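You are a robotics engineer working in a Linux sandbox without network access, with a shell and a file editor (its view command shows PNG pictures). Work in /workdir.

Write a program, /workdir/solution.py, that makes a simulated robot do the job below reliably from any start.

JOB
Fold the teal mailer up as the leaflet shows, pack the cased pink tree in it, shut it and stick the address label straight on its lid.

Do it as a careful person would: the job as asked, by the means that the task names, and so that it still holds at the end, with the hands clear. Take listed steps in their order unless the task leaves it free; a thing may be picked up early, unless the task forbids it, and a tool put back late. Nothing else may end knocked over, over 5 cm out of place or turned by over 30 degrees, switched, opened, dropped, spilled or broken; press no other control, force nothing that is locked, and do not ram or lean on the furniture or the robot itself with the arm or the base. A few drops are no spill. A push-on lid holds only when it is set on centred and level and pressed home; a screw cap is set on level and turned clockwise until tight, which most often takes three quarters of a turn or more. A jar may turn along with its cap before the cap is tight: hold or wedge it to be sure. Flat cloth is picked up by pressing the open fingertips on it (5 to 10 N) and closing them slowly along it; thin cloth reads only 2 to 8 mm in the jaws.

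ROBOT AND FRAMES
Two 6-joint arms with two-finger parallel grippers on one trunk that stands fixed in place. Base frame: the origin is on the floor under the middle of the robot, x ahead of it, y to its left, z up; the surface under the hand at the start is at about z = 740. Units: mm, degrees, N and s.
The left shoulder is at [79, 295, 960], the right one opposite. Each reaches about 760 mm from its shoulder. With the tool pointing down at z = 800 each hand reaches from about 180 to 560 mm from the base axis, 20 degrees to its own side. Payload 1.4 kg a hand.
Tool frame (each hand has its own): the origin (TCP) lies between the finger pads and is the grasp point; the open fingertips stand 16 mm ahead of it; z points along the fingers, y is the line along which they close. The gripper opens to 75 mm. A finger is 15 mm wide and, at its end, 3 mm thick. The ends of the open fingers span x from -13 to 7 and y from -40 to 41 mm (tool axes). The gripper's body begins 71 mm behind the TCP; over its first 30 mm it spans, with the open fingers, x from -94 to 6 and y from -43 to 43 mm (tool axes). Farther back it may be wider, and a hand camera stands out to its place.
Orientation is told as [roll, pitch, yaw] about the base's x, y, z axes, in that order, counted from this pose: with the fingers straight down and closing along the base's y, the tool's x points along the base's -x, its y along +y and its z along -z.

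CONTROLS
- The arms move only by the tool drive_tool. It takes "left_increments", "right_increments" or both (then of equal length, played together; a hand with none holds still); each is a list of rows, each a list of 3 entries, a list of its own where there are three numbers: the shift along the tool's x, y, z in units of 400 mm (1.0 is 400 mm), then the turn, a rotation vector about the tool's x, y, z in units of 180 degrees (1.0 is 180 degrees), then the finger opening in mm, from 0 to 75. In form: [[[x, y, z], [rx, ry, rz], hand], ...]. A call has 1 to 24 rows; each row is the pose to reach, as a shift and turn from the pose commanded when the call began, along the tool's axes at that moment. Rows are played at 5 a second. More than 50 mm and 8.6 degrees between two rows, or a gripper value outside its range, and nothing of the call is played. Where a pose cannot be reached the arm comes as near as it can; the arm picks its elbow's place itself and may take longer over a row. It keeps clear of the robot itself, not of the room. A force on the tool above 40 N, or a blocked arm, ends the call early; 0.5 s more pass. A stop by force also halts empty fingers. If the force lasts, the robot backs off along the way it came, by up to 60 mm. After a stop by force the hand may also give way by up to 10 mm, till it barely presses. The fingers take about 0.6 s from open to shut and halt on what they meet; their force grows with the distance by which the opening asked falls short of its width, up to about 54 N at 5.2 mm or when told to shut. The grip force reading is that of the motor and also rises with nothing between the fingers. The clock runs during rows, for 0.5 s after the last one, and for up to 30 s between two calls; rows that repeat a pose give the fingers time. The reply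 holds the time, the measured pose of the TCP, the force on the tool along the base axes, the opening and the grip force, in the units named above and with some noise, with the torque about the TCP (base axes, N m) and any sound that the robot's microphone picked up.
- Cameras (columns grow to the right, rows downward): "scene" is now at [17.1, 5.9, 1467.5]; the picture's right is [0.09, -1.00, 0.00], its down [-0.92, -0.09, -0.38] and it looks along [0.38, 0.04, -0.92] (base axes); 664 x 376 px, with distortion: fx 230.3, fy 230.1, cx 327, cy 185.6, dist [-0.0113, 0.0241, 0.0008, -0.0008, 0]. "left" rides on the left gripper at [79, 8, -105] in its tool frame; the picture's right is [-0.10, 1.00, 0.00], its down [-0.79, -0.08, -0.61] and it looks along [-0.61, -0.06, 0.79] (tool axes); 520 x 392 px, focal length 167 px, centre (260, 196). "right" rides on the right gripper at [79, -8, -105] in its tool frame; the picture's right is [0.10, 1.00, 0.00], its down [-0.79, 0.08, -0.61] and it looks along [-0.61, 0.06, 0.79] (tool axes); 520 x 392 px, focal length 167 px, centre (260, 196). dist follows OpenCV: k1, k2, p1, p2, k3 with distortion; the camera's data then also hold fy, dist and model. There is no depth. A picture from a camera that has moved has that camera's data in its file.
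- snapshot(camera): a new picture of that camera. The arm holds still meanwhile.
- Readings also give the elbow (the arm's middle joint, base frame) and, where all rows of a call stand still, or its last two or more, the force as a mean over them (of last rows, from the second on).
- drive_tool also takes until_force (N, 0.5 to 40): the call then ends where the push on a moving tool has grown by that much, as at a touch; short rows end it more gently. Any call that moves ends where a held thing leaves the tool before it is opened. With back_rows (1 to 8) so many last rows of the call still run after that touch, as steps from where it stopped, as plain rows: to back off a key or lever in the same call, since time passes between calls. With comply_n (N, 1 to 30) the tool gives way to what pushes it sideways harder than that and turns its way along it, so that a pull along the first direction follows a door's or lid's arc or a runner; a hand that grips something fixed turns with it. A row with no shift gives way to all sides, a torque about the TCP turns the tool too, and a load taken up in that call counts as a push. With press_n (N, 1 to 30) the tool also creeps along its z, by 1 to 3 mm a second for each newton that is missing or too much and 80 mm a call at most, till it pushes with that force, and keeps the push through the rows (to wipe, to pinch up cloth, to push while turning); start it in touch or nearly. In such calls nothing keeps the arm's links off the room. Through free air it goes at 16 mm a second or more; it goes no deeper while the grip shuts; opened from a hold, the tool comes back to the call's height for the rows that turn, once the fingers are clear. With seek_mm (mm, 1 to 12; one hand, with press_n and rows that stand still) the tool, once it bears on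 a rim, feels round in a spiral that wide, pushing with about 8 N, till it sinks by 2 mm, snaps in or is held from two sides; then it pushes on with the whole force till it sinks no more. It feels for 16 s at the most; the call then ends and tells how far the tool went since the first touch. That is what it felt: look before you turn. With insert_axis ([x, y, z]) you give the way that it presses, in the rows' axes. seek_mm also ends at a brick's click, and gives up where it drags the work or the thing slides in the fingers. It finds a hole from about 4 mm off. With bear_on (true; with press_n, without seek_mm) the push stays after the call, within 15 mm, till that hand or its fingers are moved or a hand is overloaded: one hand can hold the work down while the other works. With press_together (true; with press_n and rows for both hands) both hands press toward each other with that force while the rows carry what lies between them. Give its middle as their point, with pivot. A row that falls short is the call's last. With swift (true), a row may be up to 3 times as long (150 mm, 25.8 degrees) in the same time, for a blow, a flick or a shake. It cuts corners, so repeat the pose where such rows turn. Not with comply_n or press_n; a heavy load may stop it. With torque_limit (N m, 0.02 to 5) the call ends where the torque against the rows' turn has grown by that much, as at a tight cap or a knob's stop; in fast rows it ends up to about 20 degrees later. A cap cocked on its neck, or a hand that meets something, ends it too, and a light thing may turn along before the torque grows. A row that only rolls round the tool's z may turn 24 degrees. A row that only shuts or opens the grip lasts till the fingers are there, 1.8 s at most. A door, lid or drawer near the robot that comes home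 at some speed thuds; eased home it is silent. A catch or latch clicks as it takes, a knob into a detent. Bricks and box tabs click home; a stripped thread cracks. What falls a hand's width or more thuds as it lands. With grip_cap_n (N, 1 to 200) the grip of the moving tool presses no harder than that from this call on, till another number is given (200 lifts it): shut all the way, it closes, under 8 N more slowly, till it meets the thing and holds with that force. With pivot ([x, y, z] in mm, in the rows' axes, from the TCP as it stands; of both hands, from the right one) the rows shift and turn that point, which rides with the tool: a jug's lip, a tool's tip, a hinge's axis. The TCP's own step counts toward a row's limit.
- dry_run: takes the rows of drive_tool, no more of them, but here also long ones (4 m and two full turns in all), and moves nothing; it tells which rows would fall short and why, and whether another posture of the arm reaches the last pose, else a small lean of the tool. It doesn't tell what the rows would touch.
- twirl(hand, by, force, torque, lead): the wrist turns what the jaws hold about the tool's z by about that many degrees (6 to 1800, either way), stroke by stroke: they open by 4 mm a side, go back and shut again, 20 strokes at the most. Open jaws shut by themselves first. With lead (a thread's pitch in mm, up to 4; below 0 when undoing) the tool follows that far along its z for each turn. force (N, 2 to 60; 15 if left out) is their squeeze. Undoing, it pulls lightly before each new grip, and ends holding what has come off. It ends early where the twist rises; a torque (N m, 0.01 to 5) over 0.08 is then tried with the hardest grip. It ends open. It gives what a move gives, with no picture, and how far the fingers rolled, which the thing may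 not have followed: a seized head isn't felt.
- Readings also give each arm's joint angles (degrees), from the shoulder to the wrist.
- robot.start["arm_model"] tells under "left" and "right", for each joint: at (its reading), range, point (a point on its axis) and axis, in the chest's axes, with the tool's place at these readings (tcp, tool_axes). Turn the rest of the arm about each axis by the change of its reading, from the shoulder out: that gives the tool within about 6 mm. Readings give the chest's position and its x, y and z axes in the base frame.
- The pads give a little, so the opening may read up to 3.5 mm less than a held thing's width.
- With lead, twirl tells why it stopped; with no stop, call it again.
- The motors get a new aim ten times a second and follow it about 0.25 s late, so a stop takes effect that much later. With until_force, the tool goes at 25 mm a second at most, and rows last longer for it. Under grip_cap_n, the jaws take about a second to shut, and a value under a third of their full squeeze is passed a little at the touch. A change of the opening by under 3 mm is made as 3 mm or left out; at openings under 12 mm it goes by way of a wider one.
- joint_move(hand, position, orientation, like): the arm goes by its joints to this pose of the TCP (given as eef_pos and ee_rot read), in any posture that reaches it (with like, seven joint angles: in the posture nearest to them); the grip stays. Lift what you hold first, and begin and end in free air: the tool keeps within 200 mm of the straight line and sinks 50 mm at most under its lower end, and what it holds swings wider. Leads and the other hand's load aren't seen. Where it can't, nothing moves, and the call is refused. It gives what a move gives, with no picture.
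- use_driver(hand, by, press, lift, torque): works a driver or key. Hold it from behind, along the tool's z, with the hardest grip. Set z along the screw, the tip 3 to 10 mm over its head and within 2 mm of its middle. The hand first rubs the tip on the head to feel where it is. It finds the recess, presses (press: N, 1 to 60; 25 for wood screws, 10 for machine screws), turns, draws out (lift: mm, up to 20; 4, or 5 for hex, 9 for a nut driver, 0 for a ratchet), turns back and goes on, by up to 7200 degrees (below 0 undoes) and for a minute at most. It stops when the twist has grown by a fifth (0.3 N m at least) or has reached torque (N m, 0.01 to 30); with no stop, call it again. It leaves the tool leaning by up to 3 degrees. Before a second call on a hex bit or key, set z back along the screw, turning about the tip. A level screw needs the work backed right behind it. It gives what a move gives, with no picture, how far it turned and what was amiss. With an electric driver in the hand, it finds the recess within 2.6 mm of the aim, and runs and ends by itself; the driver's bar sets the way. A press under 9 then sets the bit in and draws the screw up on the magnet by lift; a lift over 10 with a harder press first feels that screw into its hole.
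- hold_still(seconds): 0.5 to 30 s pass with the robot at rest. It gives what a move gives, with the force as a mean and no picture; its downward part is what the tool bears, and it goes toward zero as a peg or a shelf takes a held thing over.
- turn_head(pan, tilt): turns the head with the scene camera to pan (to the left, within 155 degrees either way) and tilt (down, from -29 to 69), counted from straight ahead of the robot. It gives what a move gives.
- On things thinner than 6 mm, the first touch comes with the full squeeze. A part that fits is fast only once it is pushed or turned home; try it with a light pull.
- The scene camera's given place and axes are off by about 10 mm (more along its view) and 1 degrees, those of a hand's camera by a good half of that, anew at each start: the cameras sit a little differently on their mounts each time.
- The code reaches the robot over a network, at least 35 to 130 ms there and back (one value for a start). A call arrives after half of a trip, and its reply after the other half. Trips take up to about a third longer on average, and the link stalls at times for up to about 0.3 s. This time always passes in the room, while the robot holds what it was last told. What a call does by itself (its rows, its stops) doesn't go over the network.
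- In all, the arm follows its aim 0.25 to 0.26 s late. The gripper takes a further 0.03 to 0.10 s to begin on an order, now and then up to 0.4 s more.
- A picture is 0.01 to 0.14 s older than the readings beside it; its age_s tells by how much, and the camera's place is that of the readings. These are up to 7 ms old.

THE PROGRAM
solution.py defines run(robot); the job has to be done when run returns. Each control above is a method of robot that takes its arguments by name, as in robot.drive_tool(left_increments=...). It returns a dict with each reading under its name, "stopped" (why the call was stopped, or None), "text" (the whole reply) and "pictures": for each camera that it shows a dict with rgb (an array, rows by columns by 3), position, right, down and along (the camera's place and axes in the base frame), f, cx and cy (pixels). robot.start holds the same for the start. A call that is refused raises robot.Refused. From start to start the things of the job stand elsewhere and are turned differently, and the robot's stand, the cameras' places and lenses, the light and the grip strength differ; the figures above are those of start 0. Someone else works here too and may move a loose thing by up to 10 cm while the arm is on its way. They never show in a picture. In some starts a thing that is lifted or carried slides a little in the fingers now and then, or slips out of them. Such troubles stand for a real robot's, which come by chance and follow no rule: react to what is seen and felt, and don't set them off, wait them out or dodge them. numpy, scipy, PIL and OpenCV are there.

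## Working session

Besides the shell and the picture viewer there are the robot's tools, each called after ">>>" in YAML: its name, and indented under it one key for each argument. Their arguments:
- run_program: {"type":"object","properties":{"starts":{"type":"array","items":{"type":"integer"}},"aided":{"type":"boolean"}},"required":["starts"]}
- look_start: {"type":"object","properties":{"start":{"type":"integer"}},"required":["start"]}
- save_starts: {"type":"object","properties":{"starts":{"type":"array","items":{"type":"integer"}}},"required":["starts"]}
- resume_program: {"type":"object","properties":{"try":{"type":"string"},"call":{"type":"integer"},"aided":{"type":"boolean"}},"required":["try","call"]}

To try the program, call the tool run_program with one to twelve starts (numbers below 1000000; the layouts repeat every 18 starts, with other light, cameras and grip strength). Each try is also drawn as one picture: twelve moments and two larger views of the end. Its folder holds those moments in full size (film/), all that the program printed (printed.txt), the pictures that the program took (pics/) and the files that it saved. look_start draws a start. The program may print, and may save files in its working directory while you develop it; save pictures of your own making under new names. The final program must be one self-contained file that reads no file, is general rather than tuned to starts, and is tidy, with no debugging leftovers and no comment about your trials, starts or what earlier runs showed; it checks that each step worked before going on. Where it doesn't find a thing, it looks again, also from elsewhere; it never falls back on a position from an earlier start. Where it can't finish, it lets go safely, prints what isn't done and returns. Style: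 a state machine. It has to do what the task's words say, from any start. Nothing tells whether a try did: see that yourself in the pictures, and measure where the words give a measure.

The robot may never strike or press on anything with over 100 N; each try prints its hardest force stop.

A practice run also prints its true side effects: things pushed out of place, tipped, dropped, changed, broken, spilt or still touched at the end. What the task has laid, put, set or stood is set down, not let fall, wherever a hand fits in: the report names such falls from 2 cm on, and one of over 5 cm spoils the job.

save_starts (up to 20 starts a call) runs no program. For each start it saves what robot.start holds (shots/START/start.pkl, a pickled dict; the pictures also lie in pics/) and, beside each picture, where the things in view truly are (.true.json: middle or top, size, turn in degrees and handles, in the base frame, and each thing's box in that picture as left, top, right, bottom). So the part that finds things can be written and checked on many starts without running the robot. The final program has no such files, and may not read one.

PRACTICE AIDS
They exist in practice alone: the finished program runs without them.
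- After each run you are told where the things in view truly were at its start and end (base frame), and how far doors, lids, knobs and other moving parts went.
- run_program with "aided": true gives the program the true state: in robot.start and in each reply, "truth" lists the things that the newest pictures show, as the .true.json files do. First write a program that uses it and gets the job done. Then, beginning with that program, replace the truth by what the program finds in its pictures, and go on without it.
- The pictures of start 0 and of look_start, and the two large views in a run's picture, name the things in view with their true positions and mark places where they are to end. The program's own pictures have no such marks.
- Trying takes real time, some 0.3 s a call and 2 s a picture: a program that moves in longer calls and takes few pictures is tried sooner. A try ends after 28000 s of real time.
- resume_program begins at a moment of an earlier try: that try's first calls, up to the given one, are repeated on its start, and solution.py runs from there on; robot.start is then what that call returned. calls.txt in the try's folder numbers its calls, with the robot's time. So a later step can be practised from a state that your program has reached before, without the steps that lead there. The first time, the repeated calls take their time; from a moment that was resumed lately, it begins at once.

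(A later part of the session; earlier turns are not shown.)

```bash
cd /workdir; cat src/h_hands.py src/i_case.py src/j_mover.py
```

```text
from g_paths import *

# ---------------------------------------------------------------------------
# Single actions of the hands
# ---------------------------------------------------------------------------

NOBODY = (np.array([[0, 0, 1e4]]), np.zeros(1))
FOLLOWED = 0.8   # share of a dragging fingertip's way that the card follows


def rest_angle(bend):
    """Where a crease comes to rest after a bend."""
    return max(0.64 * (bend - 10), 0)


def bending(angles):
    """The share of a full bend's moment that a crease takes on its way from the first of these angles."""
    return (np.maximum(angles - angles[0], 0) / (140 - angles[0])) ** 0.7


class Hands(Body):
    def folds(self, side):
        """The crease angles, with that side named left."""
        return self.belief.folds[SAME_SIDE[side]]

    def park(self, hand):
        self.travel(hand, posed((300, 430 * SIDE[hand], 1020), 25 * SIDE[hand], -20))

    def approach(self, plan):
        """Go to the first pose of a plan, and look from there to place the hand exactly."""
        self.travel(plan.hand, plan.poses[0], plan.path.gaps[0])
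        if not self.look(plan.hand).good and not self.look('scene').good:
            raise Trouble('the mailer is not as it should be')
        self.arms[plan.hand].contact = plan.contact
        plan.refresh()
        self.settle(plan.hand, plan.poses[0])

    def follow(self, plan, first, last, gap=None, **options):
        gap = plan.path.gaps[first:last] if gap is None else gap
        return self.go(plan.hand, plan.poses[first:last], gap, **options)

    def bear(self, hand, newtons):
        self.go(hand, self.aim(hand), force=pressing(newtons), rest=1)

    def withdraw(self, hand, distance=30):
        self.go(hand, self.aim(hand) @ shift(0, 0, -distance))

    def hold(self, plan):
        """Hold the mailer down, by a grip on its front wall or with shut fingertips."""
        if plan.path.gaps.any():
            self.take_card(plan)
            self.follow(plan, 2, 3, gap=0, pace=8, turn=3)
            self.belief.expect_fold('front', 90, 2)
        else:
            self.approach(plan)
            self.follow(plan, 1, 2, pace=8)
        self.bear(plan.hand, plan.path.press)

    def leave(self, plan):
        """End a hold."""
        if plan.path.gaps.any():
            self.release(plan.hand)
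            self.belief.expect_fold('front', 85, 3)
        else:
            self.let_go(plan.hand)

    def lag(self, hand, direction):
        """How far the tool trails its aim along a direction, and the push that would make up for it."""
        arm = self.arms[hand]
        lag = (apply(self.aim(hand), arm.contact) - apply(self.tool(hand), arm.contact)) @ direction
        lever = levers(hand, arm.q, apply(arm.measured, arm.contact)) @ direction
        return lag, lag / (1e3 * lever ** 2 @ (1 / STIFFNESS + np.radians(FLEX)))

    def strive(self, hand, poses, gaps, pushes, limit=8.0, ways=None):
        """Follow poses against about these forces along the way; push more or less as the tool trails or leads.
        Returns how far it trails at the end."""
        arm, extra = self.arms[hand], 0.0
        if ways is None:
            ways = unit(np.diff(apply(np.concatenate([[self.aim(hand)], poses]), arm.contact), axis=0))
        steps = list(zip(poses, np.broadcast_to(gaps, len(poses)), np.broadcast_to(pushes, len(poses)), ways))
        for i, (pose, gap, push, way) in enumerate(steps + 3 * steps[-1:]):
            self.go(hand, pose, gap, np.clip(push + extra, -1, limit) * way, pace=10, turn=4, rest=1)
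            lag, missing = self.lag(hand, way)
            extra = np.clip(extra + 0.8 * missing, -1 - push, limit - push)
            if i >= len(steps) - 1 and lag < 1.2:
                break
        return lag

    def drag(self, plans, boxes):
        """Slide the mailer through these poses under a fingertip of each hand. The tips slip a little,
        so each part of the way begins with a look."""
        for plan in plans:
            self.hold(plan)
        for i, box in enumerate([*boxes, boxes[-1], boxes[-1]]):
            start, strokes = self.belief.box, {}
            miss = spot(inv(start) @ box)
            if i >= len(boxes) and norm(miss * (1, 1, 2.5)) < 7:
                break
            tips = np.array([apply(self.tool(plan.hand), TIP) for plan in plans])
            for plan, tip, way in zip(plans, tips, (carry(box @ inv(start), tips) - tips) / FOLLOWED):
                pose = shift(way) @ nudge(vec(0, 0, 0, 0, 0, miss[2]), apply(self.aim(plan.hand), TIP))
                force = plan.path.press * (0.5 * way / max(norm(way), 8) - (0, 0, 1))
                strokes[plan.hand] = Stroke([self.aim(plan.hand), pose @ self.aim(plan.hand)], force=force)
            self.move(strokes, pace=10, turn=3, rest=1)
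            moved = tips + FOLLOWED * (np.array([apply(self.tool(plan.hand), TIP) for plan in plans]) - tips)
            turn = wrap(atand(*(moved[1] - moved[0])[1::-1]) - atand(*(tips[1] - tips[0])[1::-1]))
            self.belief.expect_box(shift(moved.mean(0)) @ spin(0, 0, turn) @ shift(-tips.mean(0)) @ start, 4, 2.5)
            if not any(self.look(camera).good for camera in ('scene', *SIDE)):
                break
        for plan in plans:
            self.let_go(plan.hand)
        self.belief.expect_box(None, 2, 1)

    def let_go(self, hand, height=15):
        """Take the push off a fingertip where it is, and lift it."""
        here = self.tool(hand)
        self.go(hand, [here, shift(0, 0, height) @ here], rest=1)

    def take_card(self, plan):
        """Shut the fingers on the card at a plan's second pose."""
        self.approach(plan)
        self.follow(plan, 1, 2, pace=10, rest=1)
        self.grip(plan.hand, 12, rest=0, grip_cap_n=45)
        self.grip(plan.hand, 0, rest=4)
        if not 1 < self.arms[plan.hand].opening < 9:
            raise Trouble('the fingers have missed the card')

    def release(self, hand):
        """Let go of the front wall, and lift the hand off it."""
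        self.go(hand, self.tool(hand))
        self.grip(hand, 26, rest=2, grip_cap_n=200)
        self.go(hand, shift(0, 0, 50) @ self.aim(hand))

    def steer(self, plan, boxes):
        """Slide the mailer through these poses by its front wall."""
        self.take_card(plan)
        hold = inv(self.belief.box) @ plan.poses[2]
        self.go(plan.hand, boxes @ hold, pace=15, turn=4, rest=1)
        self.settle(plan.hand)
        self.belief.expect_box(boxes[-1], 4, 3)
        self.release(plan.hand)

    def pinch(self, plan):
        """Crease a flat panel, so that its edge stands off the table; tells if the edge followed."""
        hand, arm, gaps = plan.hand, self.arms[plan.hand], plan.path.gaps
        self.approach(plan)
        self.settle(hand, plan.poses[1])
        self.follow(plan, 2, 3)
        self.bear(hand, plan.path.press)
        self.grip(hand, gaps[3], rest=1, grip_cap_n=14)
        inward = unit(apply(plan.poses[2], arm.contact) - apply(plan.poses[2], arm.contact * (1, -1, 1)))
        force = plan.path.press * (0.15 * inward - (0, 0, 1))
        held = False
        with suppress(Slip):
            self.follow(plan, 3, -3, force=force, turn=2.5)
            if arm.opening > gaps[-1] + 0.7:
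                self.follow(plan, -3, None, force=force, turn=3, rest=10)
            held = arm.opening > gaps[-1] + 0.7
            self.go(hand, self.tool(hand))
        self.grip(hand, 75, rest=1, grip_cap_n=200)
        self.go(hand, [shift(0, 0, 10) @ self.tool(hand), plan.poses[0]])
        return held

    def roll(self, plan, crease, stiffness=0):
        """Take a panel between the fingers, bend it over, bring it back to its rest and let go.
        The stiffness is the force that a full bend takes at the plan's point of contact."""
        hand, angles = plan.hand, plan.path.folds[:, INDEX[crease]]
        top = angles.argmax() + 1
        self.take_card(plan)
        if stiffness:
            self.strive(hand, plan.poses[2:top], 0, stiffness * bending(angles[2:top]))
        else:
            self.follow(plan, 2, top, gap=0, force=pressing(2), pace=15, turn=4)
        self.wait(10)
        self.follow(plan, top, -1, gap=0, pace=15, turn=4)
        self.grip(hand, plan.path.gaps[-1], grip_cap_n=200)
        self.follow(plan, -1, None)

    def poke(self, plan, crease, stiffness, weight=0):
        """Push a panel round with a fingertip, lean on it with a weight if one is given, and ease it back."""
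        angles, ways = plan.path.folds[:, INDEX[crease]], self.tangents(plan, crease)
        self.approach(plan)
        self.strive(plan.hand, plan.poses[1:], 0, stiffness * bending(angles[1:]), 1.5 * stiffness, ways[1:])
        if weight:
            self.follow(plan, -1, None, force=weight * unit(ways[-1] + pressing(1.3)), rest=3)
        self.wait(3)
        self.go(plan.hand, plan.poses[angles > rest_angle(angles[-1]) - 15][::-1], pace=10)
        self.withdraw(plan.hand, 35)

    def tangents(self, plan, crease):
        """For each stage, the way in which the end of a wall moves as it rises."""
        i = INDEX[crease]
        normals = np.array([folded(folds)[i, :3, 2] for folds in plan.path.folds])
        return normals @ (self.belief.box @ MIRROR[plan.side])[:3, :3].T

    def roll_top(self, plan):
        hand, ways = plan.hand, self.tangents(plan, 'left outer')
        self.approach(plan)
        self.settle(hand, plan.poses[1])
        self.look(hand)
        self.follow(plan, 2, 5, pace=8, rest=1)
        self.follow(plan, 5, 6, gap=0, rest=3, grip_cap_n=200)
        if not 1 < self.arms[hand].opening < 9:
            raise Trouble('the fingers have missed the side')
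        self.follow(plan, 6, 10, gap=0, force=pressing(3), pace=10, turn=4)
        self.wait(10)
        self.follow(plan, 10, 12, gap=0, pace=10, turn=4)
        self.strive(hand, plan.poses[12:15], 0, 1.5, 4, ways[12:15])
        self.follow(plan, 15, 16, gap=0, pace=10, turn=4)
        self.grip(hand, plan.path.gaps[-1])
        self.follow(plan, -1, None)

    def close_side(self, plan):
        """Tells if the tabs have clicked home."""
        hand, gaps, ways = plan.hand, plan.path.gaps, self.tangents(plan, 'left outer')
        inward, down, extra, clicks = ways[6], pressing(1), 0.0, self.clicks

        def reach(stage, gap, force, rest=2):
            self.go(hand, plan.poses[stage], gap, force, sliding=True, pace=8, turn=4, rest=rest)

        self.approach(plan)
        self.follow(plan, 1, 3, pace=10, grip_cap_n=25)
        self.strive(hand, plan.poses[3:7], 75, 1.8, 4, ways[3:7])
        for i in (7, 8):
            reach(i, gaps[i], 1.2 * inward)
        for i, push in zip(range(9, 13), (1, 2, 2.5, 2.5)):
            for attempt in range(4):
                gap = gaps[i - 1] if attempt == 0 and i > 9 else gaps[i]
                reach(i, gap, 0.8 * inward + (push + extra) * down)
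                lag, missing = self.lag(hand, down)
                extra = np.clip(extra + 0.8 * missing, -push, 8)
                if lag < 3 and gap == gaps[i]:
                    break
        for squeeze in (14, 10, 18, 14, 22, 12):
            reach(13, 22, 2 * down)
            self.grip(hand, 0, rest=6, grip_cap_n=20)
            self.lag(hand, down)
            reach(14, 0, 0 * down, 4)
            self.lag(hand, down)
            if self.clicks == clicks and self.arms[hand].opening < 13:
                self.grip(hand, 0, rest=4, grip_cap_n=squeeze)
                reach(15, 0, 16 * down)
                self.lag(hand, down)
                reach(16, 0, 19 * down, 3)
                self.lag(hand, down)
            if self.clicks > clicks:
                break
            self.go(hand, self.tool(hand), 22, sliding=True)
        self.go(hand, self.tool(hand), sliding=True)
        if self.clicks > clicks:
            self.grip(hand, 24, rest=2, grip_cap_n=200)
            self.go(hand, plan.poses[[15, 17]], pace=10)
        else:
            self.grip(hand, 75, rest=4, grip_cap_n=200)
            self.go(hand, plan.poses[[9, 7, 4, 1, 0]], pace=10)
        return self.clicks > clicks
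from h_hands import *

# ---------------------------------------------------------------------------
# Moving the tree's case
# ---------------------------------------------------------------------------

CASE_BALLS = np.c_[grid((-35, -12, 12, 35), (-10, 10), (18, 24)), np.full(16, 18)]
WORK_CENTRE = np.array([380, 50])


class CaseHandler(Hands):
    def see_tree(self, name):
        view = self.snapshot(name)
        return find_tree(view, self.camera(name, view))

    def case_plan(self, target):
        """The best way to bring the case to a pose, or None."""
        tree, box = self.room.tree, self.belief.box
        path, self.room.tree = case_path(self.belief.folds, inv(box) @ tree, inv(box) @ target), None
        plans = [Plan(self, hand, 'left', path, box, self.balls(OTHER[hand])) for hand in SIDE]
        self.room.tree = tree
        return min((plan for plan in plans if plan.slack > -2), key=lambda plan: plan.cost, default=None)

    def lay_bys(self):
        """Free places for the case, those farthest from the work first."""
        places = on_table(*grid(np.arange(self.room.edge + 45, 680, 15), np.arange(100, 520, 15), np.arange(0, 180, 15)).T)
        rim = carry(places, np.vstack([outline(54, 30, 20, 5), outline(22, 48, 20, 3)]))
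        card = card_distance(self.belief.box @ folded(self.belief.folds), rim).min(0)
        free = np.minimum(self.room.obstacles(rim, tree=False), card - 10).min(1)
        away = norm(rim[..., :2] - WORK_CENTRE).min(1)
        order = np.argsort(-np.minimum(away, 380) - np.minimum(free, 40))
        order = order[(free[order] > 12) & (rim[order, :, 0].min(1) > self.room.edge + 12)]
        holds = places[order, None] @ posed((0, 0, 25), *choices((0, 180), (-30, 0, 30)), at=PAD)
        order = order[joint_margin(self.belief.joints('left', holds)).max(1) > 8]
        return places[order]

    def move_case(self, target):
        """Pick the case up where it is seen to lie, and set it down at a pose."""
        for _ in range(5):
            plan = self.case_plan(target)
            if plan is None:
                raise Trouble('no hand can move the case')
            hand, arm, believed = plan.hand, self.arms[plan.hand], self.room.tree
            self.travel(hand, plan.poses[0], 75)
            self.settle(hand)
            seen = self.see_tree(hand)
            if seen is None:
                raise Trouble('the case is not where it was')
            self.room.tree = seen
            if norm(spot(inv(believed) @ seen)) < 8:
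                break
        poses = plan.poses
        grasp = self.room.tree @ inv(believed) @ poses[1]
        self.go(hand, [grasp @ shift(0, 0, -45), grasp], pace=12, rest=1)
        self.grip(hand, 0, rest=6, grip_cap_n=18)
        if not 45 < arm.opening < 60:
            raise Trouble('the fingers have missed the case')
        self.room.tree, inside = None, inv(poses[2]) @ target
        arm.held = np.c_[carry(inside, CASE_BALLS[:, :3]), CASE_BALLS[:, 3]]
        self.go(hand, shift(0, 0, 20) @ grasp, pace=10)
        self.travel(hand, shift(0, 0, 20) @ poses[2])
        self.settle(hand, shift(0, 0, 8) @ poses[2])
        self.go(hand, poses[2], force=pressing(2), pace=5, rest=1)
        self.go(hand, self.tool(hand))
        self.grip(hand, 66, rest=3, grip_cap_n=200)
        arm.held, self.room.tree = arm.held[:0], target
        self.go(hand, poses[3])
from i_case import *

# ---------------------------------------------------------------------------
# Bringing the mailer to where the hands can work on it
# ---------------------------------------------------------------------------

SPACING = np.array([20.0, 20.0, 10.0])
LATTICE = (np.arange(240, 521, SPACING[0]), np.arange(-160, 241, SPACING[1]), np.arange(-180, 180, SPACING[2]))
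SPOTS = grid(*LATTICE)
BOXES = on_table(*SPOTS.T)
EFFORT = np.array([1, 1, 2.5])   # mm of a fingertip's way for a mm or a degree of the mailer's
DRAG_POINTS = np.array([(0, 115, CARD), (0, -115, CARD), (-25, 0, CARD), (175, 50, CARD), (175, -50, CARD)])


def difference(spots, start):
    d = spots - start
    return vec(d[..., 0], d[..., 1], wrap(d[..., 2]))


def lattice_links():
    """Pairs of neighbouring spots."""
    index = np.arange(len(SPOTS)).reshape([len(axis) for axis in LATTICE])
    pairs = np.vstack([np.c_[index.ravel(), np.roll(index, step, (0, 1, 2)).ravel()]
                       for step in grid(*3 * [(-1, 0, 1)]).astype(int) if step.any()])
    return pairs[(abs(difference(SPOTS[pairs[:, 0]], SPOTS[pairs[:, 1]])) <= SPACING).all(1)]


LINKS = lattice_links()


class Mover(CaseHandler):
    def free_round(self, boxes, folds):
        """How far the mailer at these poses is from other things, or from tipping off the table."""
        points = apply(folded(folds)[RIM_PANEL[::5]], RIM[::5])
        support = carry(boxes, grid((-25, 25), (-60, 60), [0]))[..., 0].min(-1) - self.room.edge
        things = [self.room.obstacles(carry(part, points)).min(-1) for part in np.array_split(boxes, 1 + len(boxes) // 2000)]
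        return np.minimum(np.concatenate(things), support)

    def routes(self):
        """Room round the mailer at each spot, the cost of getting there, and the spot before."""
        free = self.free_round(BOXES, self.belief.folds)
        toll = 1 + 4 * np.exp(-np.maximum(free, -12) / 8) + 1e3 * (free < -8)
        near = norm(difference(SPOTS, spot(self.belief.box)) * EFFORT)
        first = np.flatnonzero(near < near.min() + 20)
        lengths = np.r_[norm(difference(*SPOTS[LINKS.T]) * EFFORT), near[first] + 1]
        sources, targets = np.r_[LINKS[:, 0], 0 * first + len(SPOTS)], np.r_[LINKS[:, 1], first]
        graph = csr_array((lengths * toll[targets], (sources, targets)), 2 * (len(SPOTS) + 1,))
        cost, before = csgraph.dijkstra(graph, indices=len(SPOTS), return_predecessors=True)
        return free, cost[:-1], before

    def route(self, goal, before):
        """Poses from the present one to a spot, smoothed and evenly spaced."""
        chain = [goal]
        while before[chain[0]] < len(SPOTS):
            chain.insert(0, before[chain[0]])
        spots = np.vstack([spot(self.belief.box), SPOTS[chain]])
        spots[:, 2] = np.unwrap(spots[:, 2], period=360)
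        spots[1:-1] = (spots[:-2] + 2 * spots[1:-1] + spots[2:]) / 4
        way = np.r_[0, np.cumsum(norm(np.diff(spots, axis=0) * EFFORT))]
        marks = np.linspace(0, way[-1], int(way[-1] / 35) + 2)
        return on_table(*[np.interp(marks, way, column) for column in spots.T])

    def drag_plans(self, boxes):
        """Plans for a fingertip of each hand on the flat card, well apart, or None."""
        folds, stages = self.belief.folds, np.concatenate([boxes[:1], boxes])
        tips = carry(boxes, DRAG_POINTS)
        flat = (abs(DRAG_POINTS[:, 0]) < 59) | (self.belief.fold('back') < 4)
        usable = np.flatnonzero(flat & (tips[..., 0].min(0) > self.room.edge + 15))
        awkward = abs(tips[..., 0] - 400).max(0)
        pairs = [(a, b) for a in usable for b in usable if (tips[:, a, 1] - tips[:, b, 1]).min() > 50]
        pairs.sort(key=lambda p: awkward[list(p)].sum() - 1.5 * norm(DRAG_POINTS[p[0]] - DRAG_POINTS[p[1]]))
        for pair in pairs[:4]:
            plans, others = [], NOBODY
            for hand, point in zip(SIDE, DRAG_POINTS[list(pair)]):
                path = hold_path(folds, [point], ('bottom', 'lid', 'left outer', 'right outer'), 7, 42, len(boxes))
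                plans.append(Plan(self, hand, 'left', path, stages, others))
                if plans[-1].slack < 0:
                    break
                others = plans[-1].balls()
            else:
                return plans

    def steer_plan(self, boxes):
        plans = [Plan(self, hand, hand, handle_path(self.folds(hand), len(boxes)), np.concatenate([boxes[:1], boxes]),
                      self.balls(OTHER[hand])) for hand in SIDE]
        return min((plan for plan in plans if plan.slack >= 0), key=lambda plan: plan.cost, default=None)

    def advance(self, boxes):
        """Move the mailer along as much of a route as the hands can follow in one go; tells if that was all of it."""
        upright = self.belief.fold('front') > 60
        for count in range(min(len(boxes), 12 if upright else 5), 1, -1):
            plans = (self.steer_plan if upright else self.drag_plans)(boxes[:count])
            if plans:
                (self.steer if upright else self.drag)(plans, boxes[1:count])
                return count == len(boxes)
        raise Trouble('no hand can move the mailer')

    def holder(self, plan, box, firm=False):
        """A plan for the other hand to hold the mailer during a plan. It grips the front wall
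        or, unless the hold has to be firm against tipping, presses on a panel that lies flat."""
        hand, folds = OTHER[plan.hand], self.folds(OTHER[plan.hand])
        passing = plan.path.folds[1::2, SAME_SIDE[plan.side]][:, SAME_SIDE[hand]]
        moving = (RIDES_ON @ np.ptp(np.vstack([folds, passing]), axis=0)) > 0
        others = tuple(np.concatenate(part) for part in zip(*plan.balls()))
        holder = None
        if folds[INDEX['front']] > 60 and not moving[INDEX['front']]:
            holder = Plan(self, hand, hand, handle_path(folds, press=9, passing=passing), box, [NOBODY, others, others])
        if holder is None or holder.slack < 0 and not firm:
            points = [(0, -50, CARD), (0, 50, CARD)]
            for side, s in SIDE.items():
                if folds[INDEX[f'{side} outer']] < 8 and not moving[INDEX[f'{side} inner']]:
                    points += [(-20, 115 * s, CARD), (20, 115 * s, CARD), (0, 135 * s, CARD)]
            touching = [panel.name for panel, m in zip(PANELS, moving) if not m and panel.name.endswith(('bottom', 'outer', 'top'))]
            holder = Plan(self, hand, hand, hold_path(folds, points, touching, passing=passing), box, [NOBODY, others])
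        return holder
```

```bash
cd /workdir; cat src/e_body.py src/d_belief.py
```

```text
from contextlib import suppress
from scipy.sparse import csgraph, csr_array
from scipy.spatial.distance import cdist
from dd_room import *

# ---------------------------------------------------------------------------
# Moving the arms to true poses, and looking
# ---------------------------------------------------------------------------

RAISED = np.array([-20, -5, 90, 75, 90, 0.0])   # joint angles of an arm that is high over the table


class Trouble(Exception):
    """A step has not gone as it should."""


class Slip(Trouble):
    """What a hand held has left it."""


class Stroke:
    """Poses for a tool to pass, with its opening and the force that its point `at` exerts at each."""

    def __init__(self, poses, gap=None, force=(0, 0, 0), at=None):
        self.poses, self.at = np.reshape(poses, (-1, 4, 4)), at
        self.gaps = None if gap is None else np.broadcast_to(gap, len(self.poses))
        self.forces = np.broadcast_to(force, (len(self.poses), 3))


class Arm:
    def __init__(self, hand, start):
        self.hand, self.gap, self.held = hand, 75.0, np.zeros((0, 4))
        self.read(start)
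        self.adopt()
        self.given_mount = inv(self.measured) @ View(start['pictures'][hand]).given
        self.mount = self.given_mount

    def read(self, reply):
        R = Rotation.from_euler('xyz', reply[f'{self.hand}_ee_rot'], degrees=True)
        self.measured = shift(reply[f'{self.hand}_eef_pos']) @ spin(R.as_rotvec(degrees=True)) @ DOWN
        self.q = inverse(self.hand, self.measured)
        self.opening = reply[f'{self.hand}_finger_gap']

    def adopt(self):
        """Take the measured pose as the commanded one."""
        self.command, self.goal = self.measured, self.q
        self.force, self.contact, self.lead = np.zeros(3), TIP, np.zeros(6)

    @property
    def load(self):
        """Torques of the motors beyond the arm's weight."""
        return STIFFNESS * np.radians(inverse(self.hand, self.command) - self.q)

    def lead_rows(self, goals):
        """How far each joint's command has to be ahead of it, against friction."""
        leads = []
        for step in np.diff(np.vstack([self.goal, goals]), axis=0):
            moving = abs(step) > 0.02
            self.lead = np.where(moving, np.clip(self.lead + 2 * step, -FRICTION, FRICTION), self.lead)
            leads.append(self.lead)
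        return np.array(leads)


def loaded(hand, q, contact, force):
    """The joint commands with which a point of the tool exerts a force while the arm stands at q."""
    torques = (levers(hand, q, apply(forward(hand, q), contact)) @ force[..., None])[..., 0]
    return q + torques * (FLEX + np.degrees(1 / STIFFNESS))


def plate_distance(points):
    return (points @ PLATE[:, :3].T + PLATE[:, 3]).max(-1)


def ball_distance(points, centres, radii):
    flat = points.reshape(-1, 3)
    parts = np.array_split(flat, 1 + len(flat) * len(radii) // 10 ** 6)
    return np.concatenate([(cdist(part, centres) - radii).min(1) for part in parts]).reshape(points.shape[:-1])


def row_count(A, B, pace, turn):
    return int(np.ceil(max(norm(B[:3, 3] - A[:3, 3]) / pace, norm(rotvec(inv(A) @ B)) / turn, 1e-6)))


class Body:
    """The robot together with what is believed about it and the mailer."""

    def __init__(self, robot):
        self.robot, self.belief, self.room = robot, Belief(), None
        self.arms = {hand: Arm(hand, robot.start) for hand in SIDE}
        self.random, self.clicks = np.random.default_rng(0), 0

    def call(self, control, **arguments):
        try:
            reply = getattr(self.robot, control)(**arguments)
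        except self.robot.Refused as refusal:
            raise Trouble(f'{control} was refused: {refusal}')
        if 'time_s' in reply:
            for arm in self.arms.values():
                arm.read(reply)
        self.clicks += sum(line.count('click') for line in reply['text'].splitlines() if line.startswith('heard'))
        return reply

    def tool(self, hand):
        arm = self.arms[hand]
        return self.belief.tool(hand, arm.q, arm.load)

    def aim(self, hand):
        return self.belief.tool(hand, self.arms[hand].goal)

    def balls_at(self, hand, q, gap, load=0):
        """Balls that cover an arm and what it holds."""
        (centres, radii), held = self.belief.balls(hand, q, gap, load), self.arms[hand].held
        return np.concatenate([centres, carry(self.belief.tool(hand, q, load), held[:, :3])], -2), np.r_[radii, held[:, 3]]

    def balls(self, hand):
        arm = self.arms[hand]
        return self.balls_at(hand, arm.q, max(arm.opening, 0), arm.load)

    def wait(self, seconds):
        for part in np.diff(np.linspace(0, seconds, int(np.ceil(seconds / 30)) + 1)):
            self.call('hold_still', seconds=float(part))

    def play(self, tracks, rest=0, **options):
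        """Play rows of (joint goals, openings, forces) for one hand or both; returns the replies' text."""
        commands, gaps = {}, {}
        for hand, (goals, openings, forces) in tracks.items():
            arm = self.arms[hand]
            q = loaded(hand, goals, arm.contact, forces) + arm.lead_rows(goals)
            commands[hand] = np.concatenate([[arm.command], forward(hand, np.clip(q, Q_MIN + 1, Q_MAX - 1))])
            gaps[hand] = np.clip(openings, 0, 75)
            arm.goal, arm.gap, arm.force = goals[-1], gaps[hand][-1], forces[-1]
        rows = []
        for i in range(len(goals)):
            count = max(row_count(C[i], C[i + 1], 48, 8.4) for C in commands.values())
            rows += [{hand: (blend(C[i], C[i + 1], (k + 1) / count), gaps[hand][i]) for hand, C in commands.items()}
                     for k in range(count)]
        rows += rest * rows[-1:]
        text = ''
        for first in range(0, len(rows), 24):
            chunk = rows[first:first + 24]
            for hand in tracks:
                steps = inv(self.arms[hand].command) @ np.array([row[hand][0] for row in chunk])
                options[f'{hand}_increments'] = [
                    [(step[:3, 3] / 400).tolist(), (rotvec(step) / 180).tolist(), float(row[hand][1])]
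                    for step, row in zip(steps, chunk)]
            reply = self.call('drive_tool', **options)
            text += reply['text']
            if reply['stopped'] or 'out of reach' in reply['text']:
                for hand in tracks:
                    self.arms[hand].adopt()
                reason = reply['stopped'] or 'out of reach'
                raise (Slip if 'left the tool' in reason else Trouble)(f'a move ended early: {reason}')
            for hand in tracks:
                self.arms[hand].command = chunk[-1][hand][0]
        return text

    def move(self, strokes, pace=20, turn=5, rest=0, **options):
        """Move the tools along straight lines through the poses of their strokes."""
        keys = {}
        for hand, stroke in strokes.items():
            arm = self.arms[hand]
            arm.contact = arm.contact if stroke.at is None else stroke.at
            gaps = np.full(len(stroke.poses), arm.gap) if stroke.gaps is None else stroke.gaps
            keys[hand] = (np.concatenate([[self.aim(hand)], stroke.poses]), np.r_[arm.gap, gaps],
                          np.vstack([arm.force, stroke.forces]))
        parts = {hand: [] for hand in keys}
        for i in range(len(stroke.poses)):
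            count = max(max(row_count(poses[i], poses[i + 1], pace, turn), int(norm(forces[i + 1] - forces[i]) / 5))
                        for poses, _, forces in keys.values())
            t = np.arange(1, count + 1) / count
            for hand, (poses, gaps, forces) in keys.items():
                goals = self.belief.joints(hand, blend(poses[i], poses[i + 1], t))
                if joint_margin(goals).min() < -6:
                    raise Trouble(f'the {hand} hand cannot follow its path')
                parts[hand].append((goals, gaps[i] + t * (gaps[i + 1] - gaps[i]),
                                    forces[i] + t[:, None] * (forces[i + 1] - forces[i])))
        return self.play({hand: [np.concatenate(p) for p in zip(*parts[hand])] for hand in parts}, rest, **options)

    def go(self, hand, poses, gap=None, force=(0, 0, 0), at=None, sliding=False, **options):
        """Move one tool. Where card is meant to be sliding in the fingers, a stop for that is passed over."""
        stroke = Stroke(poses, gap, force, at)
        for _ in range(4 * sliding):
            with suppress(Slip):
                return self.move({hand: stroke}, **options)
            stroke = Stroke(stroke.poses[-1], None if gap is None else stroke.gaps[-1], stroke.forces[-1])
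        return self.move({hand: stroke}, **options)

    def grip(self, hand, gap, rest=3, **options):
        arm = self.arms[hand]
        return self.play({hand: (arm.goal[None], np.array([gap]), arm.force[None])}, rest, **options)

    def settle(self, hand, pose=None, within=0.8):
        """In free air, trim the command until the fingertips are where they should be."""
        arm = self.arms[hand]
        if pose is not None:
            self.go(hand, pose, rest=1)
        for _ in range(4):
            if norm(apply(arm.measured, TIP) - apply(forward(hand, arm.goal), TIP)) < within:
                return
            miss = arm.goal - arm.q
            arm.lead = np.clip(arm.lead + miss + 0.5 * FRICTION * np.sign(miss) * (abs(miss) > 0.08), -1.2, 1.2)
            self.grip(hand, arm.gap, rest=1)

    def distances(self, centres, others):
        """Distances of points from the room, the plate and the other arm's balls."""
        room = self.room.distance(centres) if self.room else centres[..., 2] - TABLE
        return room, plate_distance(centres), ball_distance(centres, *others) - 10

    def clearance(self, hand, q, gap):
        """Distances of an arm at the readings q from the mailer, the room, the plate and the other arm."""
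        centres, radii = self.balls_at(hand, q, gap)
        card = card_distance(self.belief.box @ folded(self.belief.folds), centres).min(0)
        return (np.stack([card, *self.distances(centres, self.balls(OTHER[hand]))], -2) - radii).min(-1)

    def free_way(self, hand, start, end, gap):
        """Joint angles that lead through free air from one posture to another, by a road map whose roads are
        checked as they are needed. Near its ends the way may be about as tight as they are."""
        ends = np.array([start, end])
        tight, tools = np.minimum(self.clearance(hand, ends, gap), 25), self.belief.tool(hand, ends)
        marks = np.array([TIP, WRIST_CENTRE])

        def lack(q):
            if not len(q):
                return np.zeros(0)
            away = norm(carry(self.belief.tool(hand, q), marks)[:, None] - carry(tools, marks)).mean(-1)
            needed = np.minimum((tight + away[..., None] / 8).min(1) - 3, 22)
            return np.maximum((needed - self.clearance(hand, q, gap)).max(1), -joint_margin(q))

        def road(a, b):
            return np.linspace(a, b, int(abs(b - a).max() / 1.5) + 2)[1:]

        if lack(road(start, end)).max() <= 0:
            return road(start, end)
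        height, lean = grid((15, 40, 90, 150), (0, 0.5, 1)).T[..., None]
        above = shift(0, 0, (1 - lean) * height) @ tools @ shift(0, 0, -lean * height)
        share = np.array([0.15, 0.3, 0.6, 1])[:, None, None]
        nodes = np.vstack([ends, *self.belief.joints(hand, above), *(ends + share * (RAISED - ends)),
                           *(ends + share * (RAISED - ends) * (0, 1, 1, 1, 0, 0))])
        for allowed in (0, 0, 0, 3, 6, 12):
            nodes = nodes[(lack(nodes) <= allowed) | (np.arange(len(nodes)) < 2)]
            nodes = nodes[np.r_[:min(len(nodes), 40), max(len(nodes) - 40, 40):len(nodes)]]
            lengths, checked = cdist(*2 * [nodes * (1, 1, 1, 0.6, 0.6, 0.4)]) ** 1.2 + 8, set()
            first, second = np.triu_indices(len(nodes), 1)
            for t in (0.5, 0.25, 0.75):
                free = lack(nodes[first] + t * (nodes[second] - nodes[first])) <= allowed
                lengths[first[~free], second[~free]] = lengths[second[~free], first[~free]] = 0
                first, second = first[free], second[free]
            for _ in range(100):
                before, chain = csgraph.dijkstra(lengths, indices=1, return_predecessors=True)[1], [0]
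                while chain[-1] not in (1, -9999):
                    chain.append(before[chain[-1]])
                if chain[-1] != 1:
                    break
                for a, b in zip(chain, chain[1:]):
                    if (a, b) not in checked and lack(road(nodes[a], nodes[b])).max() > allowed:
                        lengths[a, b] = lengths[b, a] = 0
                        break
                    checked.add((a, b))
                else:
                    return np.vstack([road(nodes[a], nodes[b]) for a, b in zip(chain, chain[1:])])
            seeds = ends[self.random.integers(2, size=80)]
            seeds += self.random.random((80, 1)) ** 2 * (nodes[self.random.integers(len(nodes), size=80)] - seeds)
            steps = self.random.normal((0, -0.4, -0.4, 0, 0, 0), 1, seeds.shape) * self.random.uniform(2, 15, (80, 1))
            nodes = np.vstack([nodes, seeds + steps])
        raise Trouble(f'no free way for the {hand} hand')

    def travel(self, hand, pose, gap=None):
        """Take a hand through free air to a pose."""
        arm = self.arms[hand]
        gap = arm.gap if gap is None else gap
        start, end = arm.goal, self.belief.joints(hand, pose)
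        if joint_margin(end) < 0:
            raise Trouble(f'the {hand} hand cannot reach its place')
        if gap < arm.gap - 3:
            self.grip(hand, gap, rest=2)
        q = self.free_way(hand, start, end, arm.opening if len(arm.held) else arm.gap)
        tools = forward(hand, np.vstack([start, q]))
        effort = np.cumsum(np.maximum(norm(np.diff(tools[:, :3, 3], axis=0)) / 36,
                                      norm(rotvec(inv(tools[:-1]) @ tools[1:])) / 8))
        marks = np.linspace(0, effort[-1], int(effort[-1]) + 2)[1:]
        q = vec(*[np.interp(marks, np.r_[0, effort], column) for column in np.vstack([start, q]).T])
        self.play({hand: (q, np.full(len(q), arm.gap), np.zeros((len(q), 3)))}, rest=1)
        if gap != arm.gap:
            self.grip(hand, gap, rest=2)

    def snapshot(self, camera):
        return View(self.call('snapshot', camera=camera)['pictures'][camera])

    def camera(self, name, view, x=None):
        """The true pose of the camera that took a picture just now."""
        if name == 'scene':
            return self.belief.scene(view.given, x)
        arm = self.arms[name]
        return self.belief.tool(name, inverse(name, view.given @ inv(arm.given_mount)), arm.load, x) @ arm.mount

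    def fit(self, name, view):
        parts = [self.balls(hand) for hand in SIDE]
        riding = np.concatenate([np.full(len(radii), hand == name) for hand, (_, radii) in zip(SIDE, parts)])
        noise = np.repeat((0.3, 0.03) if name == 'scene' else (0.7, 0.15), 3)
        return self.belief.fit(view, lambda x: self.camera(name, view, x),
                               [np.concatenate(p) for p in zip(*parts)], riding, noise)

    def look(self, name, view=None, guesses=()):
        """Learn from a picture if the mailer fits it. Each guess (crease angles by name) is tried too;
        a poor fit is tried again with more doubt and from other first guesses."""
        view, belief = view or self.snapshot(name), self.belief
        belief.doubt()
        prior, spread, best = belief.x, belief.P, None
        loose = np.r_[belief.BOX, belief.FOLDS]
        for attempt in range(-len(guesses) - 1, 7):
            if attempt >= 0 and best.share > 0.8:
                break
            belief.x, belief.P = prior.copy(), spread.copy()
            if attempt >= 0:
                belief.doubt(3 + 2 * min(attempt, 4))
            if attempt >= 2:
                belief.x[loose] += self.random.multivariate_normal(0 * loose, belief.P[np.ix_(loose, loose)] / 2)
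            if attempt < -1:
                for crease, angle in guesses[attempt + 1].items():
                    belief.expect_fold(crease, angle, 8)
            for _ in range(3):
                fit = self.fit(name, view)
                fit.start, step = (belief.x, belief.P), fit.gain @ fit.change
                if abs(step).max() < 3:
                    break
                belief.x = belief.x + step
            fit.merit = fit.share * fit.agrees.sum() / (1.1 if attempt >= 0 else 1)
            if best is None or fit.merit > best.merit:
                best = fit
        best.good = best.share > 0.55 and best.agrees.sum() > 30
        belief.x, belief.P = best.start if best.good else (prior, spread)
        if best.good:
            belief.accept(best)
        return best
from c_sight import *

# ---------------------------------------------------------------------------
# What is believed about the arms, the cameras and the mailer: one Kalman filter
# ---------------------------------------------------------------------------

PLATE = np.array([(1, 0, 0, -165), (-1, 0, 0, -80), (0, 1, 0, -410), (0, -1, 0, -410), (0, 0, 1, -852),
                  (0, 0, -1, 785)], float)   # the plate that carries both arms


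class Belief:
    JOINTS = {'left': slice(0, 6), 'right': slice(6, 12)}
    SEAT = {'left': slice(12, 18), 'right': slice(18, 24)}
    STAND, SCENE, BOX, FOLDS = slice(24, 30), slice(30, 36), slice(36, 42), slice(42, 42 + len(PANELS))

    def __init__(self):
        sigma = np.r_[2 * [1.5, 1.5, 1.5, 2, 2, 2], 2 * [1.5, 1.5, 1.5, 0.3, 0.3, 0.3], 5, 5, 5, 0.5, 0.7, 0.5,
                      10, 10, 14, 1, 1, 1, 20, 20, 0.1, 0.03, 0.03, 4, np.full(len(PANELS), 0.2)]
        self.x, self.P = np.zeros(len(sigma)), np.diag(sigma ** 2)
        self.x[self.STAND][4] = -0.6
        self.anchor = on_table(0, 0, 0)

    def seat(self, hand, x):
        return nudge(x[..., self.STAND], (60, 0, 960)) @ nudge(x[..., self.SEAT[hand]], shoulder(hand))

    def links_at(self, hand, q, load, x=None):
        """The angles that the links truly have at the readings q."""
        x = self.x if x is None else x
        return q + x[..., self.JOINTS[hand]] - FLEX * (weight_torque(hand, q) + load)

    def tool(self, hand, q, load=0, x=None):
        x = self.x if x is None else x
        return self.seat(hand, x) @ forward(hand, self.links_at(hand, q, load, x))

    def joints(self, hand, M):
        """The readings at which the unloaded tool truly has the pose M."""
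        q = inverse(hand, inv(self.seat(hand, self.x)) @ M) - self.x[self.JOINTS[hand]]
        return q + FLEX * weight_torque(hand, q)

    def balls(self, hand, q, gap, load=0):
        centres, radii = arm_balls(hand, self.links_at(hand, q, load), gap)
        return apply(self.seat(hand, self.x), centres), radii

    def scene(self, given, x=None):
        return given @ nudge((self.x if x is None else x)[..., self.SCENE])

    def box_at(self, x):
        return self.anchor @ nudge(x[..., self.BOX])

    @property
    def box(self):
        return self.box_at(self.x)

    @property
    def folds(self):
        return self.x[self.FOLDS]

    def fold(self, name):
        return self.folds[INDEX[name]]

    def reset(self, index, value, sigma):
        self.x[index], self.P[index, :], self.P[:, index] = value, 0, 0
        self.P[index, index] = np.square(sigma)

    def expect_fold(self, name, angle, sigma):
        self.reset(self.FOLDS.start + INDEX[name], angle, sigma)

    def doubt(self, scale=1.0):
        """Creases that have been bent creep, and the mailer is easily nudged."""
        bent = np.minimum(abs(self.folds), 50)
        bent[INDEX['lid']] = bent[INDEX['back']] / 2
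        index = np.r_[self.BOX, self.FOLDS]
        self.P[index, index] += np.square(scale * np.r_[0.15, 0.15, 0, 0, 0, 0.1, 0.1 + bent / 35])

    def expect_box(self, pose=None, slide=0.0, turn=0.0, tilt=0.05):
        """The mailer may have moved on the table, to about this pose."""
        self.anchor = on_table(*spot(self.box if pose is None else pose))
        index = self.BOX.start + np.arange(6)
        self.x[index] = 0
        self.P[index, index] += np.square([slide, slide, 0, 0, 0, turn])
        self.reset(index[2:5], 0, [0.1 + tilt, tilt, tilt])

    def fit(self, view, camera_at, balls, riding, noise):
        """Fit the mailer to a picture. camera_at(x) is the camera's pose for states x;
        balls hide things, and those marked riding move with the camera."""
        states = self.x + 1e-3 * np.vstack([0 * self.x, np.eye(len(self.x))])
        cameras = inv(self.box_at(states)) @ camera_at(states)
        about = apply(cameras[0], (0, 0, 120))
        moves = cameras[1:] @ inv(cameras[0])
        H = np.c_[1e3 * (apply(moves, about) - about), 1e3 * rotvec(moves), np.eye(len(self.x))[:, self.FOLDS]].T
        prior = H @ self.P @ H.T + np.diag(np.r_[noise, np.full(len(PANELS), 0.2)] ** 2)
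        centres = apply(inv(self.box), balls[0])

        def hiders(moved):
            return np.where(riding[:, None], apply(moved, centres), centres), balls[1]

        fit = Fit(view, cameras[0], self.folds, prior, about, hiders)
        fit.gain, fit.prior = self.P @ H.T @ inv(prior), prior
        return fit

    def accept(self, fit):
        self.x = self.x + fit.gain @ fit.change
        self.P = self.P - fit.gain @ (fit.prior - fit.spread) @ fit.gain.T
```

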